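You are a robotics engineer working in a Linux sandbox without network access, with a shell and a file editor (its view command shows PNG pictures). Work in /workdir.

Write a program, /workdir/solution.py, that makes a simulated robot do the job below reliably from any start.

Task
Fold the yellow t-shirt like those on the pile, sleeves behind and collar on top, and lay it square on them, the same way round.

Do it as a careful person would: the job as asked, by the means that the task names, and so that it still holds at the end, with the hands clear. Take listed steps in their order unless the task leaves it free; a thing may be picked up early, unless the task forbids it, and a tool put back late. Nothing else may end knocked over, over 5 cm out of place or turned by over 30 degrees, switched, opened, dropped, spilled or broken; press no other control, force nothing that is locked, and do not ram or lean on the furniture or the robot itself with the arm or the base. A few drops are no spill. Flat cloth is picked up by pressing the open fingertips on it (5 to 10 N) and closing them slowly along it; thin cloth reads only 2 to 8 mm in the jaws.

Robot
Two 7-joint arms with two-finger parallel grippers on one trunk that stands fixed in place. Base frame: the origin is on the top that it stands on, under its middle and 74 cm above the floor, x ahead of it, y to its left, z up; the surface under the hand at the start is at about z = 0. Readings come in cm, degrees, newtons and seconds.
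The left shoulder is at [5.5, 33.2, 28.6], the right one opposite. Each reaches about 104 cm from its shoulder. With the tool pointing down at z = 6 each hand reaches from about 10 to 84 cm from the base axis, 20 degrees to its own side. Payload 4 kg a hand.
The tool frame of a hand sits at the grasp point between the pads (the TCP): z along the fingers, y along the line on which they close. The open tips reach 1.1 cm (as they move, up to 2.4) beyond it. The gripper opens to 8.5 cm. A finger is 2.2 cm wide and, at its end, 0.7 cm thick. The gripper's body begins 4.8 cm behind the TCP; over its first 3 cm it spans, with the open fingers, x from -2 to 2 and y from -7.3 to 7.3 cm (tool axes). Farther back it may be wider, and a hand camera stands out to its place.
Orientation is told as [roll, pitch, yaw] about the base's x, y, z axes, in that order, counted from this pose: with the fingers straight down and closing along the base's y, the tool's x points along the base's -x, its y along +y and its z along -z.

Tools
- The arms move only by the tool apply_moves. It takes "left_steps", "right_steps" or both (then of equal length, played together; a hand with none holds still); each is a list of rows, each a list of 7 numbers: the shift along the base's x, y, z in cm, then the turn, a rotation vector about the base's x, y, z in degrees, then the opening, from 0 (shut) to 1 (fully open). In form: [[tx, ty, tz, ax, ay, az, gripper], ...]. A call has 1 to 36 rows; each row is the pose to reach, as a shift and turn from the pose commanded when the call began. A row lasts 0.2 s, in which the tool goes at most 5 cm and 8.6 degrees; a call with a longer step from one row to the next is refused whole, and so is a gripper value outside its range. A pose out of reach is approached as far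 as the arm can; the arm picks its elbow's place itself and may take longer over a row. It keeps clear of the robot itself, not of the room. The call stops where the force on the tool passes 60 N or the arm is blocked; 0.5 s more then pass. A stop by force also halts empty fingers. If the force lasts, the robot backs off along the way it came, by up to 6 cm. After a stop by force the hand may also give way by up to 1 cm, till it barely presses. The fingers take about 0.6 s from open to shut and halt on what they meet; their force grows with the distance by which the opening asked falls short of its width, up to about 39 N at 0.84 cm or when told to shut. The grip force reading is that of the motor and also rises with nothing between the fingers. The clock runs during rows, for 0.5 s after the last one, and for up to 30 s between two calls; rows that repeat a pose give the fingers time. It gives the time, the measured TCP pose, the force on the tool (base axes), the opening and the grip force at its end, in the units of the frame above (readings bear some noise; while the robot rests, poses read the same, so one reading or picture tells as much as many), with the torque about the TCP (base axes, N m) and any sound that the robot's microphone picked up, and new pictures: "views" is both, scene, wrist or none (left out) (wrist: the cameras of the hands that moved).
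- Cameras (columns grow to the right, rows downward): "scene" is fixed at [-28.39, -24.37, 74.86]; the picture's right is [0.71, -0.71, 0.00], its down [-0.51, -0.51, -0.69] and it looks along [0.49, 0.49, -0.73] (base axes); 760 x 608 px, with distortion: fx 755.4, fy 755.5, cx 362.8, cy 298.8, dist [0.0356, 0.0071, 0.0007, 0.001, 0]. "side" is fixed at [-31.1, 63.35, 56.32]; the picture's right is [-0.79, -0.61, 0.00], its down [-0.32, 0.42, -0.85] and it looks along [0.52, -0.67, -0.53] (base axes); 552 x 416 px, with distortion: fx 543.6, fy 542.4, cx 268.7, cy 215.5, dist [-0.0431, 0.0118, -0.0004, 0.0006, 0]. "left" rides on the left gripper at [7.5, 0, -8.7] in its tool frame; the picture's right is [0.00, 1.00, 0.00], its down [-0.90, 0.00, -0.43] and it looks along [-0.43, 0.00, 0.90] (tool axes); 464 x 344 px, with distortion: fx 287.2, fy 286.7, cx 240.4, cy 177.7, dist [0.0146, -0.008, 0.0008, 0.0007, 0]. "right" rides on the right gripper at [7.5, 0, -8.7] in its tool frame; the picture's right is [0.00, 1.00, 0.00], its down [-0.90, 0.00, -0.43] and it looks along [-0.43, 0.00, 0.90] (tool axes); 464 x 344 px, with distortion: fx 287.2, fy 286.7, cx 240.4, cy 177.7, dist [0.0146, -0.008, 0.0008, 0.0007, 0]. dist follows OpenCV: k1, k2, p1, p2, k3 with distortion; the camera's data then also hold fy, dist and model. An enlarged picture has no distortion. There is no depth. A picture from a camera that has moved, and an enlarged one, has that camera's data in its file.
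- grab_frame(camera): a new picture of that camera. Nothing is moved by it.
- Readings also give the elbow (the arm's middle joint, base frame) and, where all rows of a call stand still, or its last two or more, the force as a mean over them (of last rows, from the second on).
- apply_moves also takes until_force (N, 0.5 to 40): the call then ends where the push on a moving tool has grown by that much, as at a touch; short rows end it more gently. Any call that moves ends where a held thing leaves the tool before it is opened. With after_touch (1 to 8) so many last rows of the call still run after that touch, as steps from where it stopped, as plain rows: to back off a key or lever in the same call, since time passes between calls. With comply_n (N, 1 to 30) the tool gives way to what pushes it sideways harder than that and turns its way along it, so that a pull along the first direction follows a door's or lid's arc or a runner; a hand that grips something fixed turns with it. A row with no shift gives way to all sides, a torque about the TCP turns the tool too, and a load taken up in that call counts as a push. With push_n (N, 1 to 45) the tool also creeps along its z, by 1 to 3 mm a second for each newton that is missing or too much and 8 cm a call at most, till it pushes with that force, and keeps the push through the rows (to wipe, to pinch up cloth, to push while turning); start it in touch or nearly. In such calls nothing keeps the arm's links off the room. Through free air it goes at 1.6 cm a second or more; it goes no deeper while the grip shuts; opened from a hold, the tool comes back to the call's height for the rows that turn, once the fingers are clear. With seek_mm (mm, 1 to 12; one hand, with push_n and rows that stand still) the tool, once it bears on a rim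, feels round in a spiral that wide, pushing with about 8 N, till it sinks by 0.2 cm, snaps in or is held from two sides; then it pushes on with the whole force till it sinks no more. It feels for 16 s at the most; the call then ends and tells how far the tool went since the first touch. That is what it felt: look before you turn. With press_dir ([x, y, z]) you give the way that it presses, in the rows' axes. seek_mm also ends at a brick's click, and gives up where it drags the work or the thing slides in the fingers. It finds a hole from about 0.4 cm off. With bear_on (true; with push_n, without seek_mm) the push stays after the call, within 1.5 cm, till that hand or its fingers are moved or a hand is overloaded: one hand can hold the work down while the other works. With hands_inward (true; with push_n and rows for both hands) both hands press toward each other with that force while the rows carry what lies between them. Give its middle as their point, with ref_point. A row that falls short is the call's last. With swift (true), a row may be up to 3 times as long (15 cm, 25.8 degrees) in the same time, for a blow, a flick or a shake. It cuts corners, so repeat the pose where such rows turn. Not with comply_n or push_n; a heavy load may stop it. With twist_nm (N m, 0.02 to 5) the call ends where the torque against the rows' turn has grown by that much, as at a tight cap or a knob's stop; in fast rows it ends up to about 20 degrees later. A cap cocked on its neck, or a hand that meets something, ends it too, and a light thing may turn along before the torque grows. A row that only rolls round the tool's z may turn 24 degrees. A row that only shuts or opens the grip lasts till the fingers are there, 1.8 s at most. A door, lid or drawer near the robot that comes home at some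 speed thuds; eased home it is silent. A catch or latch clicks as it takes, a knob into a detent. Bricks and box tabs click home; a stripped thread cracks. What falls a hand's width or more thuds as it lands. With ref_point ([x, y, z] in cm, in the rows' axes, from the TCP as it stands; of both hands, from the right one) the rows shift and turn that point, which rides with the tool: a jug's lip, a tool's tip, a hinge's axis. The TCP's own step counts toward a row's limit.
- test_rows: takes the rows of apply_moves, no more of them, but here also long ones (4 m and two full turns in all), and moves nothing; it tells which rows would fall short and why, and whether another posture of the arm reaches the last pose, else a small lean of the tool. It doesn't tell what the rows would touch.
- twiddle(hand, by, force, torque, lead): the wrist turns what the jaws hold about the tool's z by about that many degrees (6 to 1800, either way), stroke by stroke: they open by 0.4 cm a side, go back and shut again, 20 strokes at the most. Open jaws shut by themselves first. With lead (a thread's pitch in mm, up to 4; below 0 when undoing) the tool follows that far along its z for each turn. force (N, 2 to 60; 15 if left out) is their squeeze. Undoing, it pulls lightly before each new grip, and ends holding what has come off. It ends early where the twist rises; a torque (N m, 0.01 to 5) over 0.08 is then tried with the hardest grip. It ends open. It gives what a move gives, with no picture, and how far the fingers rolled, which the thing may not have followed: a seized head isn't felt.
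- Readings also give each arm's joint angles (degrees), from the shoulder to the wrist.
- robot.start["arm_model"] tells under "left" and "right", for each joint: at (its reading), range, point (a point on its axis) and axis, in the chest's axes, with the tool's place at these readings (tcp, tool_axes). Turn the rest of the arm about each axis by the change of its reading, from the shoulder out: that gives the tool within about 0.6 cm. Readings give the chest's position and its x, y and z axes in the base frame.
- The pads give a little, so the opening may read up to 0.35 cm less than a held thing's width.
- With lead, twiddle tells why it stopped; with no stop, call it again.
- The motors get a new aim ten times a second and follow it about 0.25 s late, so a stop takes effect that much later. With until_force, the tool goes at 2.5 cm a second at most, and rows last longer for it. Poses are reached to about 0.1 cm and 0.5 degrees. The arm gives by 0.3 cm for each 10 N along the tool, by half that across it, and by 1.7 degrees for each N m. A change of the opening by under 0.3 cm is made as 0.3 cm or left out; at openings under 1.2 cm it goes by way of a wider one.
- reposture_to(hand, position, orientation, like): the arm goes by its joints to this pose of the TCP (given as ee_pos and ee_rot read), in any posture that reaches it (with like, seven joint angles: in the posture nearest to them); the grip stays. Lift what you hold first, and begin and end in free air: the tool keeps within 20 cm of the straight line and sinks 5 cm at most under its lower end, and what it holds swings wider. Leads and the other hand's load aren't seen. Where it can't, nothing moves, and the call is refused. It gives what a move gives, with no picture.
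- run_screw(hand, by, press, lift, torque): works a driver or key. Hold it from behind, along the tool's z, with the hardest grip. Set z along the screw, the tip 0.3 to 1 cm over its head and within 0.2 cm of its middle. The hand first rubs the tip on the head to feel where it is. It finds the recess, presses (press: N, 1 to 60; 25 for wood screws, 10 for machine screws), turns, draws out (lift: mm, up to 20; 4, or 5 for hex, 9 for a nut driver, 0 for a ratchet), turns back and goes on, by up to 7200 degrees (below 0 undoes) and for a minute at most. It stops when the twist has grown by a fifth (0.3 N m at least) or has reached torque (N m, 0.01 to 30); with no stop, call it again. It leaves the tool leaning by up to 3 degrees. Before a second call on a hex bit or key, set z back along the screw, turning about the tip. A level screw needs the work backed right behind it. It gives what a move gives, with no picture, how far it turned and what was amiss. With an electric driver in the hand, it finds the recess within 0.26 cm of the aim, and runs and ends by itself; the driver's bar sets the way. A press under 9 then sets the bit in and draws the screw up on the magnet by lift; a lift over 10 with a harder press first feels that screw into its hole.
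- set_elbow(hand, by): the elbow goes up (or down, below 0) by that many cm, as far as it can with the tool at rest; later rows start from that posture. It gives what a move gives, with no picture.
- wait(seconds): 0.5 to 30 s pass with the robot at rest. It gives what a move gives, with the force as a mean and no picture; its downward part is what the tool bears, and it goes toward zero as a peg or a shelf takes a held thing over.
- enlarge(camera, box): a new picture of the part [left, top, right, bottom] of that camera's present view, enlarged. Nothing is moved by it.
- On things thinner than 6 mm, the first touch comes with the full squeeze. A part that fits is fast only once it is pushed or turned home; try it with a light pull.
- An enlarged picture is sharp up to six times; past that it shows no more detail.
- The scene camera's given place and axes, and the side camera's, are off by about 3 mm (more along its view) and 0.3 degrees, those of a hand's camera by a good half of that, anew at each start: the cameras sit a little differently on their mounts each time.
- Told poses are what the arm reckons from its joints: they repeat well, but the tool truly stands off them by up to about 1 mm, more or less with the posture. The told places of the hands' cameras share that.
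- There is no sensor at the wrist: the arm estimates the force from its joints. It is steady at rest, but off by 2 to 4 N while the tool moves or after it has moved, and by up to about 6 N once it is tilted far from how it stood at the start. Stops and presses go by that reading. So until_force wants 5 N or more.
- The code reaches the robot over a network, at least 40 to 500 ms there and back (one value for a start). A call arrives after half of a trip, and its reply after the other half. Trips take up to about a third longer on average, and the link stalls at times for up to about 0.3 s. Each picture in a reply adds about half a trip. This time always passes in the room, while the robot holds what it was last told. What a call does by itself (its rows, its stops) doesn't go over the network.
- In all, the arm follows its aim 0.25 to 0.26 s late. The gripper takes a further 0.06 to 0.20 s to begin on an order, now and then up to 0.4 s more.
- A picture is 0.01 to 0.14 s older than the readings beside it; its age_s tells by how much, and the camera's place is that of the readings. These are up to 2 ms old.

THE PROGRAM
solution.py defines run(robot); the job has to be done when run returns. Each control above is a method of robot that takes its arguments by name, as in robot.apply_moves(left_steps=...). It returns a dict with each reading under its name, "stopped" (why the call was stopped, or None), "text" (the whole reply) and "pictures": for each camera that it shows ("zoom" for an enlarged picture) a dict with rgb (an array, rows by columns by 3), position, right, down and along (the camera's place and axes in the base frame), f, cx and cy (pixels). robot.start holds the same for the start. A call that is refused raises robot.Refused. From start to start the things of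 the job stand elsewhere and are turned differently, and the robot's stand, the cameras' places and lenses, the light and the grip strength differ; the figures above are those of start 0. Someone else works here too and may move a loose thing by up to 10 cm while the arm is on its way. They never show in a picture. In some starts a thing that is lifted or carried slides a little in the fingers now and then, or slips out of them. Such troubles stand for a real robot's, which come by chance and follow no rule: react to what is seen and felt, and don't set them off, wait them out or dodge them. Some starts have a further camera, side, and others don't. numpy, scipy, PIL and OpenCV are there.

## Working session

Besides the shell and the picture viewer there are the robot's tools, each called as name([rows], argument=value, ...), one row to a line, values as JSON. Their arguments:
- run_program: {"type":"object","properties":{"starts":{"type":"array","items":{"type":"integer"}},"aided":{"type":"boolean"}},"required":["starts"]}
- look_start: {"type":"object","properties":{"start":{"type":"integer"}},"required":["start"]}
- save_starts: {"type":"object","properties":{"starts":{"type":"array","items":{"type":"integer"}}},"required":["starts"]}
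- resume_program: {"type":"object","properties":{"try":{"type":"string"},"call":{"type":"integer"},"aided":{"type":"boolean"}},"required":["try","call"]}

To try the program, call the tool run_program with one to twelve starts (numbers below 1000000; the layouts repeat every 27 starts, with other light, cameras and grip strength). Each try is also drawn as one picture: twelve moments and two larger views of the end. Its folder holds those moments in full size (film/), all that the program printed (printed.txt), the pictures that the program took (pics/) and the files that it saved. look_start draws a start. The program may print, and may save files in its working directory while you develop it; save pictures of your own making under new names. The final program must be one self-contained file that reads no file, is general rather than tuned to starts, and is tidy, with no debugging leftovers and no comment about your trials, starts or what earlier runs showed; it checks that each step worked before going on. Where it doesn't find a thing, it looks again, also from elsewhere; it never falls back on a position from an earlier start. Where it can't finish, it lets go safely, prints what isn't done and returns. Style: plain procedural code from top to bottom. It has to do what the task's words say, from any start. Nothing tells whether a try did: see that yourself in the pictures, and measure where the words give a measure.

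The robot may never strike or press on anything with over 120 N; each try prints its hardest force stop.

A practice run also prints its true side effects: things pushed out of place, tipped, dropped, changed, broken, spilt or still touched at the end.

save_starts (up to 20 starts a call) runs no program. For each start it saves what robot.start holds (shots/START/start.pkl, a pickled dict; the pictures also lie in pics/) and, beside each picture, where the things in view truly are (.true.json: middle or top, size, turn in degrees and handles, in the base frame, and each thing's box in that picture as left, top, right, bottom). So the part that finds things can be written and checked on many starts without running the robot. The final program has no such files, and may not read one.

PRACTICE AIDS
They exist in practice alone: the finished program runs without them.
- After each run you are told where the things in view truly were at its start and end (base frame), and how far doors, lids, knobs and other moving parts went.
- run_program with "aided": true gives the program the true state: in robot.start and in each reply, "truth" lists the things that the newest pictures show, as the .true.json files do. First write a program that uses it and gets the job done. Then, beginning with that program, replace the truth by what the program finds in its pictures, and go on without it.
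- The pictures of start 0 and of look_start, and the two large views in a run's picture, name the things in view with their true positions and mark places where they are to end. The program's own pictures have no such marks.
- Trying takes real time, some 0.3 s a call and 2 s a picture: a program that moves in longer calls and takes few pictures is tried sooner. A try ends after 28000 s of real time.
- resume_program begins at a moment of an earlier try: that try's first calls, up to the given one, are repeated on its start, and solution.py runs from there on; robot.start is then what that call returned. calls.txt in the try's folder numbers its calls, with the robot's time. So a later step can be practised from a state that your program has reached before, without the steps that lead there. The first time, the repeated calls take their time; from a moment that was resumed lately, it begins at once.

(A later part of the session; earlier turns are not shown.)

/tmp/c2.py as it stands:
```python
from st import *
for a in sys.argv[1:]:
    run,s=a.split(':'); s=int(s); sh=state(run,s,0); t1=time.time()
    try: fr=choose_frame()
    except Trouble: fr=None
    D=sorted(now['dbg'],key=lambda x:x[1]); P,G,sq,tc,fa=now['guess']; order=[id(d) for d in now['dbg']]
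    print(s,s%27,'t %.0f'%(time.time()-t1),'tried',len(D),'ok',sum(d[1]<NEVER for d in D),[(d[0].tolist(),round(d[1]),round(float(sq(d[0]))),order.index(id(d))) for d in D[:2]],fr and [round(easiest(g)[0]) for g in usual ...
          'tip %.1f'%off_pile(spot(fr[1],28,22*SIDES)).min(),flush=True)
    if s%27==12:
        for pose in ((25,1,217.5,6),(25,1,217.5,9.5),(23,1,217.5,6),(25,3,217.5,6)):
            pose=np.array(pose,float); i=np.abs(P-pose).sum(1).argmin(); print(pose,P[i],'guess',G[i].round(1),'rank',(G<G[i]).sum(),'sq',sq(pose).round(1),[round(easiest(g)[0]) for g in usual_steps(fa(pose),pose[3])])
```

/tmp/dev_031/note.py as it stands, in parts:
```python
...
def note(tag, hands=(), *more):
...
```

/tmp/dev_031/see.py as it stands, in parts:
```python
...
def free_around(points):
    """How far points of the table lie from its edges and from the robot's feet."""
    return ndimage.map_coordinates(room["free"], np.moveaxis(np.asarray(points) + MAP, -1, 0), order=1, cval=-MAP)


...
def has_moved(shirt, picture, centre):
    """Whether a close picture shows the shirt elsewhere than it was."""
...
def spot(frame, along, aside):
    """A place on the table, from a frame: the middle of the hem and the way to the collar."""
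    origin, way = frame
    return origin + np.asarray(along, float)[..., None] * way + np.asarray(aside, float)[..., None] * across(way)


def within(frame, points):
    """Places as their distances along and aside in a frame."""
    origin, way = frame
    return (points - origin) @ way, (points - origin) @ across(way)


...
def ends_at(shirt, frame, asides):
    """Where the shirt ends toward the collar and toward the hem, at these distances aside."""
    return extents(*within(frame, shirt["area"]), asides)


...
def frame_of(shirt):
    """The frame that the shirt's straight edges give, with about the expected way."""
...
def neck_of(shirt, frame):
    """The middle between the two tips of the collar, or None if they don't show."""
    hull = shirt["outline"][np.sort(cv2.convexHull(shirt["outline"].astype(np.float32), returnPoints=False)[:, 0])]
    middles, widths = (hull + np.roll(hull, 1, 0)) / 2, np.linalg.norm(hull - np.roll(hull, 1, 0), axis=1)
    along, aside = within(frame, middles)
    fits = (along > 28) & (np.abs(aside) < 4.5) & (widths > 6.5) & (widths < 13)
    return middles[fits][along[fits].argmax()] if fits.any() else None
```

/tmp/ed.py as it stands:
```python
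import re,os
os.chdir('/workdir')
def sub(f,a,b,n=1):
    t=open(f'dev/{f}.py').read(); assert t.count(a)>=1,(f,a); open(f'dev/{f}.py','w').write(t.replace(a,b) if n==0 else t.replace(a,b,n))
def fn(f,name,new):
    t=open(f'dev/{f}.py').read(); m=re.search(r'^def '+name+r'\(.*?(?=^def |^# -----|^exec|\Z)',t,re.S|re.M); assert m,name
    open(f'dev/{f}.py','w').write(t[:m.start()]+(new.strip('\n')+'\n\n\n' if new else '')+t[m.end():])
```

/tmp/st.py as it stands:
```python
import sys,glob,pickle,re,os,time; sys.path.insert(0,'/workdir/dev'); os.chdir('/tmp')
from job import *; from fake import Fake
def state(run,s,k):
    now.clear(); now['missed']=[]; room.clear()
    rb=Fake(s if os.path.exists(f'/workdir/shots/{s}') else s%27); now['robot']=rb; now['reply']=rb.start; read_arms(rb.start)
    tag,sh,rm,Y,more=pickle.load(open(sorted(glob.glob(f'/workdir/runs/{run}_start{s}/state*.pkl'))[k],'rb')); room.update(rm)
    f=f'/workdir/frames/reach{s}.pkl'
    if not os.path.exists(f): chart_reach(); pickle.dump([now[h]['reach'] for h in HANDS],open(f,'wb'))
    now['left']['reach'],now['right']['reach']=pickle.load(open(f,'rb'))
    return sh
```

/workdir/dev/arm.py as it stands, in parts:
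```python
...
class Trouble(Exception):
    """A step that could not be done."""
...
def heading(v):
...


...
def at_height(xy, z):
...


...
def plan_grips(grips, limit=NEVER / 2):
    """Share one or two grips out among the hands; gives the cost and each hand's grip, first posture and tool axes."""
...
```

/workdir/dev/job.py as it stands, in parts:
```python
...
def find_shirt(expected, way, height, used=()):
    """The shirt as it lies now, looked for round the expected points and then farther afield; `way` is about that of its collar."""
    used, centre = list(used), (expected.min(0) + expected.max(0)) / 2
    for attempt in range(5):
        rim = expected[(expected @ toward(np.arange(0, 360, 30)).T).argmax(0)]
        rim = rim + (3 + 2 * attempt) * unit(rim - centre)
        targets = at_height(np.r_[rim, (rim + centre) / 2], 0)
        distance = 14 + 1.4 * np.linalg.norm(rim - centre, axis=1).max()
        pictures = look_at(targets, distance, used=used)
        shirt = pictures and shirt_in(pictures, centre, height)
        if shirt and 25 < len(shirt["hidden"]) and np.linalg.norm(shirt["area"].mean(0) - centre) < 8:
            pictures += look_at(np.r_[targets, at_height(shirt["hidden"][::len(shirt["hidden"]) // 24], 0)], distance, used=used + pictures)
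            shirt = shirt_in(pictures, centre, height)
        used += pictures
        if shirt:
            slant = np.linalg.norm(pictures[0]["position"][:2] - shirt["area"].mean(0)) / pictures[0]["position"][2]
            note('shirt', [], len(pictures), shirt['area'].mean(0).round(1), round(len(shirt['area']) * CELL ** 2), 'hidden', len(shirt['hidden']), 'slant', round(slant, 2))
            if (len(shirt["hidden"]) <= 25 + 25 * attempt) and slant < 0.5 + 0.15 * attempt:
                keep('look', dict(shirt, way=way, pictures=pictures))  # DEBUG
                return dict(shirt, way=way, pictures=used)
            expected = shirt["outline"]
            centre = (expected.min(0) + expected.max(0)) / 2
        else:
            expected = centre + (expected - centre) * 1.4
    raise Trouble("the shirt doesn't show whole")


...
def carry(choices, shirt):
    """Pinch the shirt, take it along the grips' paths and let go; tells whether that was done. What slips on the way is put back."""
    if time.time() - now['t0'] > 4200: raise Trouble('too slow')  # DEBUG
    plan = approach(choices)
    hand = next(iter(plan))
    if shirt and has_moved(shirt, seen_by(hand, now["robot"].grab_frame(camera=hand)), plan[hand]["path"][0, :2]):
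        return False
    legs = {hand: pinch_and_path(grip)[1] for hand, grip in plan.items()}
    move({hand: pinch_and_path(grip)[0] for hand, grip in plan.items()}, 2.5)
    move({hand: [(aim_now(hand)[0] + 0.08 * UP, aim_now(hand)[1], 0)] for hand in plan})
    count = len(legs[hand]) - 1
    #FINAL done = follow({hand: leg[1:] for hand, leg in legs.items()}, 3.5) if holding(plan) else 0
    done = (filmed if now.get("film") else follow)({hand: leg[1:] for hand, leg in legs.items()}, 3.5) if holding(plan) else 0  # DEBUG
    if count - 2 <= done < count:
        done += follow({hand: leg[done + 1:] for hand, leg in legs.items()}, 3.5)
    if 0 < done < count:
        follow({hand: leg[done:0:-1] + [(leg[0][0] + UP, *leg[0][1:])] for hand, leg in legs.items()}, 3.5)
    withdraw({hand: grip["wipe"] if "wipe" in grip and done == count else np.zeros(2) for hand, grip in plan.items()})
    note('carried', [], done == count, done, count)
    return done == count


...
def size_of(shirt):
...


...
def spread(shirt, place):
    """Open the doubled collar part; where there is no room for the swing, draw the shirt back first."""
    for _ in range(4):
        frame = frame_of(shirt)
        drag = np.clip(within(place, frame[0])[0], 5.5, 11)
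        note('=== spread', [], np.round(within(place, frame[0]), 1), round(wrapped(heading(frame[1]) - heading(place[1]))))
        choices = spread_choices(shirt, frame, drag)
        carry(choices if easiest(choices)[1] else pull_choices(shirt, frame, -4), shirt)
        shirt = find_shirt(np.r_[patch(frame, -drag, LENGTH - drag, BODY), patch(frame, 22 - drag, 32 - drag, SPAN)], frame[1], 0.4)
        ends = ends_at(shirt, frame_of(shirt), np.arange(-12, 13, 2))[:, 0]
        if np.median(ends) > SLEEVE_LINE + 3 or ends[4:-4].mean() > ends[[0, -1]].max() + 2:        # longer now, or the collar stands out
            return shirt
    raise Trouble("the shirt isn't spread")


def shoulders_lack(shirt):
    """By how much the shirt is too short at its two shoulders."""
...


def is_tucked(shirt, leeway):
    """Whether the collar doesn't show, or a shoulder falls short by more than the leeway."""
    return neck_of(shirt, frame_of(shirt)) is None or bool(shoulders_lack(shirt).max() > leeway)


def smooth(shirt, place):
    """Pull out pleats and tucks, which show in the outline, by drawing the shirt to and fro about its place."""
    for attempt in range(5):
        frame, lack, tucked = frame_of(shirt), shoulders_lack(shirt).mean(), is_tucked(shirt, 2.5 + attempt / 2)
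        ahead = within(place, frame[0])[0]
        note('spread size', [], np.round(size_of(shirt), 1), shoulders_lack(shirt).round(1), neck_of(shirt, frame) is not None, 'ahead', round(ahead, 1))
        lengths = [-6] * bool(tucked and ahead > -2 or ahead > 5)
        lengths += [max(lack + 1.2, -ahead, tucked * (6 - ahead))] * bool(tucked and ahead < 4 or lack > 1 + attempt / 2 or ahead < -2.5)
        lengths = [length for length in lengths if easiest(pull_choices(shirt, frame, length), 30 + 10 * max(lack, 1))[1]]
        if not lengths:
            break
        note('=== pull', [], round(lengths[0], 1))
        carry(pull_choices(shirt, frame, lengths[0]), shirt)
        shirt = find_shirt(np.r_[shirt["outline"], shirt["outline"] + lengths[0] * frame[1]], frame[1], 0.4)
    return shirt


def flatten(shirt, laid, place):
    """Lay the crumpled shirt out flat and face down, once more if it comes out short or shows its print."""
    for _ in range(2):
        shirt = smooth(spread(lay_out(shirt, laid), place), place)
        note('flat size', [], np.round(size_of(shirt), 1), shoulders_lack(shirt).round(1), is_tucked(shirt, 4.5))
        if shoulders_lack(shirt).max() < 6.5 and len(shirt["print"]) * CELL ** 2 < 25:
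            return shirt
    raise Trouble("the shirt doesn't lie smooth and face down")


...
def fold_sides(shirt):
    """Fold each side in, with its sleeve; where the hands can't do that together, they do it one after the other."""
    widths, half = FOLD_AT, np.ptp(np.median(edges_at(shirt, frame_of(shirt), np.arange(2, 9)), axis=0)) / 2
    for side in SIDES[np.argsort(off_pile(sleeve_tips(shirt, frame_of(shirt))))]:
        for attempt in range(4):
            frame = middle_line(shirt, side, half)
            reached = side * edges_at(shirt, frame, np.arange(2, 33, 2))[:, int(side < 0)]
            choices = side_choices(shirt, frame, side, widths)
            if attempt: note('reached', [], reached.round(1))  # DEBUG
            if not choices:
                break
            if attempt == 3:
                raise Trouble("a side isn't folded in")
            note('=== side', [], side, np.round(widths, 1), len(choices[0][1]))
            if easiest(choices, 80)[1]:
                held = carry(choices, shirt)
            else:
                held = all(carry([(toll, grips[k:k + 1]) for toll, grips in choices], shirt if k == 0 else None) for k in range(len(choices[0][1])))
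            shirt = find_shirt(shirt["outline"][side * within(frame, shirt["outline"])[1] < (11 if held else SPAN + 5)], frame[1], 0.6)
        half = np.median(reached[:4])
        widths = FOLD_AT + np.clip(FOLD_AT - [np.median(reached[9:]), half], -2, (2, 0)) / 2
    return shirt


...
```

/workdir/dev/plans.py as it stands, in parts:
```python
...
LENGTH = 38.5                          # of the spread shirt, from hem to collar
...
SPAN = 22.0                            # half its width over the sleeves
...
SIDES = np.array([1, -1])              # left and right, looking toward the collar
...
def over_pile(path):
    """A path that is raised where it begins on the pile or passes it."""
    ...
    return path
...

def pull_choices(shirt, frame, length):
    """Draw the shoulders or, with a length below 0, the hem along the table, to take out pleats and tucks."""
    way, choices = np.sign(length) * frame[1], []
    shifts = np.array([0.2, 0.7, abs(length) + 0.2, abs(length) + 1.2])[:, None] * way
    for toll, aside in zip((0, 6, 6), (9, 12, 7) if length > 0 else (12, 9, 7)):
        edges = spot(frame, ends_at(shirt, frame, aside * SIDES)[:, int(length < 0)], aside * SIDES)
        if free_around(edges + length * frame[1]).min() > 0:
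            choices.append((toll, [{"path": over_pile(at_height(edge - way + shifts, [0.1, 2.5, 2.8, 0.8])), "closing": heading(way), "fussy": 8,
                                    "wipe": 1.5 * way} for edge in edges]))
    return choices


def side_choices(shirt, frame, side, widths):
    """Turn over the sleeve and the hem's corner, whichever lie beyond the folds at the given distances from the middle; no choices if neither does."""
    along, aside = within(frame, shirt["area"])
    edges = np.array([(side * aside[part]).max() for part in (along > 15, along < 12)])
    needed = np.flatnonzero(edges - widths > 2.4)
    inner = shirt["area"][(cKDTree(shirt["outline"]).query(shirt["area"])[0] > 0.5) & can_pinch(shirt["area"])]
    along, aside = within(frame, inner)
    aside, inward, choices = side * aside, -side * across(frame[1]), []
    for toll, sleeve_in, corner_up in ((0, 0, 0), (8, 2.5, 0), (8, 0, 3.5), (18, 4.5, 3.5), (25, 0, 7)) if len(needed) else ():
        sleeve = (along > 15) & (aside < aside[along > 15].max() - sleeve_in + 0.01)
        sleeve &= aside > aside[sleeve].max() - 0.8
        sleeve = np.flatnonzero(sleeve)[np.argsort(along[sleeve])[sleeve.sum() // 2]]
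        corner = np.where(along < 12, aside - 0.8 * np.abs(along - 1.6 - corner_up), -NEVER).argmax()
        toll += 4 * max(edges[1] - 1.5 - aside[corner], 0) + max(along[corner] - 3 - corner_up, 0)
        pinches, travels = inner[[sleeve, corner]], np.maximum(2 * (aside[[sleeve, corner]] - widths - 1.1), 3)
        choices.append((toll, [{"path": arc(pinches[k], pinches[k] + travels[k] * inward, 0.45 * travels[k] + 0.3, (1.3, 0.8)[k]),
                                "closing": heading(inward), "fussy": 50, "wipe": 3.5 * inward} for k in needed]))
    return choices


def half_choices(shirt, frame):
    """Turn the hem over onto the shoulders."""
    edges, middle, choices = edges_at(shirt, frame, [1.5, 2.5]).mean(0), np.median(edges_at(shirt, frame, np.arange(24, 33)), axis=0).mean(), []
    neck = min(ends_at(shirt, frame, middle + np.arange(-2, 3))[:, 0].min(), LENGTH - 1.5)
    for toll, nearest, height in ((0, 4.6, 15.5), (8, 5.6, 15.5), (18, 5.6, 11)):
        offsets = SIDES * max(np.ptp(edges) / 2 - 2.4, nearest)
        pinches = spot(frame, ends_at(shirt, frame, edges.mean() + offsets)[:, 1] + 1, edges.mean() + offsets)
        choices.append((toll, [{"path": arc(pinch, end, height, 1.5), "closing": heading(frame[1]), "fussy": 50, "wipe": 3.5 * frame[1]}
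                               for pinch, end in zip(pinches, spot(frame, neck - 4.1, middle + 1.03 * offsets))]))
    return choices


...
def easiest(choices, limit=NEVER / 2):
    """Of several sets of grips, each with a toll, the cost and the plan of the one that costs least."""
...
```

View /workdir/dev/v.png

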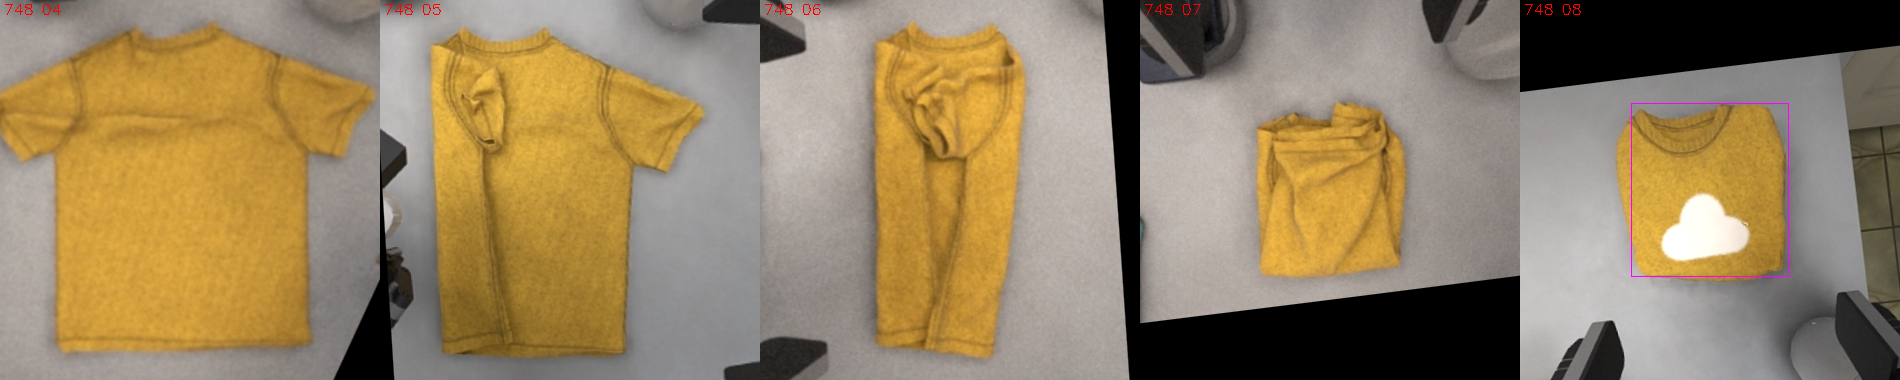

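```bash
cd /workdir && python - <<'E'
import sys; sys.path.insert(0,'/tmp')
from ed import *
fn('plans','pull_choices','''
def pull_choices(shirt, frame, length):
    """Draw the shoulders or, with a length below 0, the hem along the table. The shoulders go up on the way, so that pleats hang out."""
    way, choices = np.sign(length) * frame[1], []
    for toll, rise in ((0, 1), (12, 0.7), (30, 0)) if length > 0 else ((0, 0),):
        along = np.r_[0.2, 0.7 - rise * np.array([5, 12, 19]), abs(length) + 0.2 - rise * np.array([11, 3.5, 0]), abs(length) + 1.2]
        heights = np.r_[0.1, 2.6 + rise * np.array([7, 15, 23, 15, 7, 0]), 0.8]
        for more, aside in zip((0, 6, 6), (9, 12, 7) if length > 0 else (12, 9, 7)):
            edges = spot(frame, ends_at(shirt, frame, aside * SIDES)[:, int(length < 0)], aside * SIDES)
            if free_around(edges + length * frame[1]).min() > 0:
                choices.append((toll + more, [{"path": over_pile(at_height(edge + (along[:, None] - 1) * way, heights)), "closing": heading(way),
                                               "fussy": 8, "wipe": 1.5 * way, "pause": 3} for edge in edges]))
    return choices
''')
sub('plans','''                                "closing": heading(inward), "fussy": 50, "wipe": 3.5 * inward} for k in needed]))
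    return choices''','''                                "closing": heading(inward), "fussy": 50, "wipe": 3.5 * inward} for k in needed]))
    return choices + [(toll + 55, grips[:1]) for toll, grips in choices[:2] if len(grips) == 2]        # else the sleeve alone, to begin with''')
sub('plans','neck = min(ends_at(shirt, frame, middle + np.arange(-2, 3))[:, 0].min(), LENGTH - 1.5)','neck = min(ends_at(shirt, frame, middle + np.arange(-6, 7))[:, 0].mean(), LENGTH - 1)')
sub('plans','neck - 4.1','neck - 4.4')
sub('job','''            if easiest(choices, 80)[1]:
                held = carry(choices, shirt)
            else:
                held = all(carry([(toll, grips[k:k + 1]) for toll, grips in choices], shirt if k == 0 else None) for k in range(len(choices[0][1])))
            shirt = find_shirt(shirt["outline"][side * within(frame, shirt["outline"])[1] < (11 if held else SPAN + 5)], frame[1], 0.6)''','''            held = carry(choices, shirt)
            shirt = find_shirt(shirt["outline"][side * within(frame, shirt["outline"])[1] < (12 if held else SPAN + 5)], frame[1], 0.6)''')
sub('job','''        for attempt in range(4):
            frame = middle_line''','''        for attempt in range(5):
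            frame = middle_line''')
sub('job','if attempt == 3:\n                raise Trouble("a side','if attempt == 4:\n                raise Trouble("a side')
sub('job','    if shirt and has_moved(','    if has_moved(')
fn('job','is_tucked','')
fn('job','smooth','''
def smooth(shirt, place):
    """Take out pleats and tucks, which show in the outline, by drawing the shirt to and fro about its place."""
    for attempt in range(5):
        frame, lack = frame_of(shirt), shoulders_lack(shirt)
        short = lack.mean() > 1 + attempt / 2 or lack.max() > 2.2 + attempt / 2
        tucked = neck_of(shirt, frame) is None or attempt > 0 and lack.max() > 3 + attempt / 2
        ahead = within(place, frame[0])[0]
        note('spread size', [], np.round(size_of(shirt), 1), lack.round(1), neck_of(shirt, frame) is not None, 'ahead', round(ahead, 1))
        lengths = [-6] * bool(tucked and ahead > -2 or ahead > 5)
        lengths += [max(lack.mean() + 1.2, -ahead, tucked * (6 - ahead))] * bool(tucked and ahead < 4 or short or ahead < -2.5)
        lengths = [length for length in lengths if easiest(pull_choices(shirt, frame, length), 40 + 10 * max(lack.mean(), 1))[1]]
        if not lengths:
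            break
        note('=== pull', [], round(lengths[0], 1))
        carry(pull_choices(shirt, frame, lengths[0]), shirt)
        shirt = find_shirt(np.r_[shirt["outline"], shirt["outline"] + lengths[0] * frame[1]], frame[1], 0.4)
    return shirt
''')
sub('job',", shoulders_lack(shirt).round(1), is_tucked(shirt, 4.5))",", shoulders_lack(shirt).round(1))")
E
cat > /tmp/a2.py <<'E'
from st import *
for run,s in (('032',753),('032',743),('032',740),('032',741),('031',718),('031',724),('030',681),('030',693),('032',748)):
    sh=state(run,s,3); fr=frame_of(sh); L=shoulders_lack(sh).mean()+1.2; C=pull_choices(sh,fr,L)
    print(s,np.round(size_of(sh),1),round(L,1),[(t,round(plan_grips(g)[0])) for t,g in C],flush=True)
E
cd /tmp; export OMP_NUM_THREADS=1 OPENBLAS_NUM_THREADS=1; (python a2.py > o0.txt 2>&1 & python c2.py 031:724 032:741 > o1.txt 2>&1; wait); cat o0.txt o1.txt; grep -h wall /workdir/runs/03*_start{697,724,751,693,725}/log.txt
```

```text
753 [34.1 42.1] 3.9 [(0, 19), (6, 17), (6, 15), (12, 20), (18, 17), (18, 17), (30, 22), (36, 12), (36, 16)]
743 [35.1 39.1] 3.4 [(0, 29), (6, 26), (6, 32), (12, 30), (18, 25), (18, 36), (30, 29), (36, 25), (36, 38)]
740 [35.6 43. ] 3.0 [(0, 5), (6, 3), (6, 5), (12, 5), (18, 4), (18, 5), (30, 5), (36, 4), (36, 5)]
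741 [35.4 41.4] 3.1 [(0, 1000), (6, 1000), (12, 1000), (18, 1000), (30, 1000), (36, 1000)]
718 [35.3 40.9] 3.4 [(0, 27), (6, 24), (6, 28), (12, 28), (18, 26), (18, 27), (30, 28), (36, 25), (36, 28)]
724 [32.1 39.7] 5.8 [(6, 1000), (18, 1000), (36, 1000)]
681 [35.8 43.4] 2.5 [(0, 6), (6, 3), (6, 9), (12, 6), (18, 3), (18, 8), (30, 7), (36, 4), (36, 9)]
693 [35.7 42.7] 2.3 [(0, 36), (6, 33), (6, 1000), (12, 40), (18, 28), (18, 55), (30, 37), (36, 22), (36, 57)]
748 [37.  43.1] 1.5 [(0, 1000), (6, 35), (6, 45), (12, 1000), (18, 36), (18, 43), (30, 57), (36, 42), (36, 43)]
724 22 t 33 tried 267 ok 1 [([-15.0, -23.0, 322.5, 9.5], 316, 44, 254), ([-15.0, -27.0, 90.0, 6.0], 1000, 0, 2)] [89, 65, 57, 23, 39] tip 25.9
741 12 t 93 tried 213 ok 4 [([-17.0, 33.0, 37.5, 6.0], 187, 37, 58), ([-23.0, 41.0, 37.5, 6.0], 220, 12, 13)] [51, 13, 26, 27, 33] tip 39.1
[ 25.    1.  217.5   6. ] [ 25.    1.  217.5   6. ] guess 184.6 rank 3181 sq 129.1 [10, 9, 1000, 5, 20]
[ 25.    1.  217.5   9.5] [ 25.    1.  217.5   9.5] guess 183.4 rank 3076 sq 123.2 [14, 33, 1000, 5, 20]
[ 23.    1.  217.5   6. ] [ 23.    1.  217.5   6. ] guess 173.8 rank 2240 sq 119.3 [12, 10, 39, 4, 35]
[ 25.    3.  217.5   6. ] [ 25.    3.  217.5   6. ] guess 193.0 rank 4068 sq 130.0 [13, 12, 1000, 5, 32]
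[61s t=59.5] wall 180 39.0 [100.  23.] 
[71s t=59.4] wall 180 39.0 [88. 24.] 
[70s t=61.3] wall -179 39.0 [68. 21.] 
[70s t=61.3] wall 180 49.0 [39. 12.] 
[88s t=70.5] wall 180 54.5 [36.  9.] 
```

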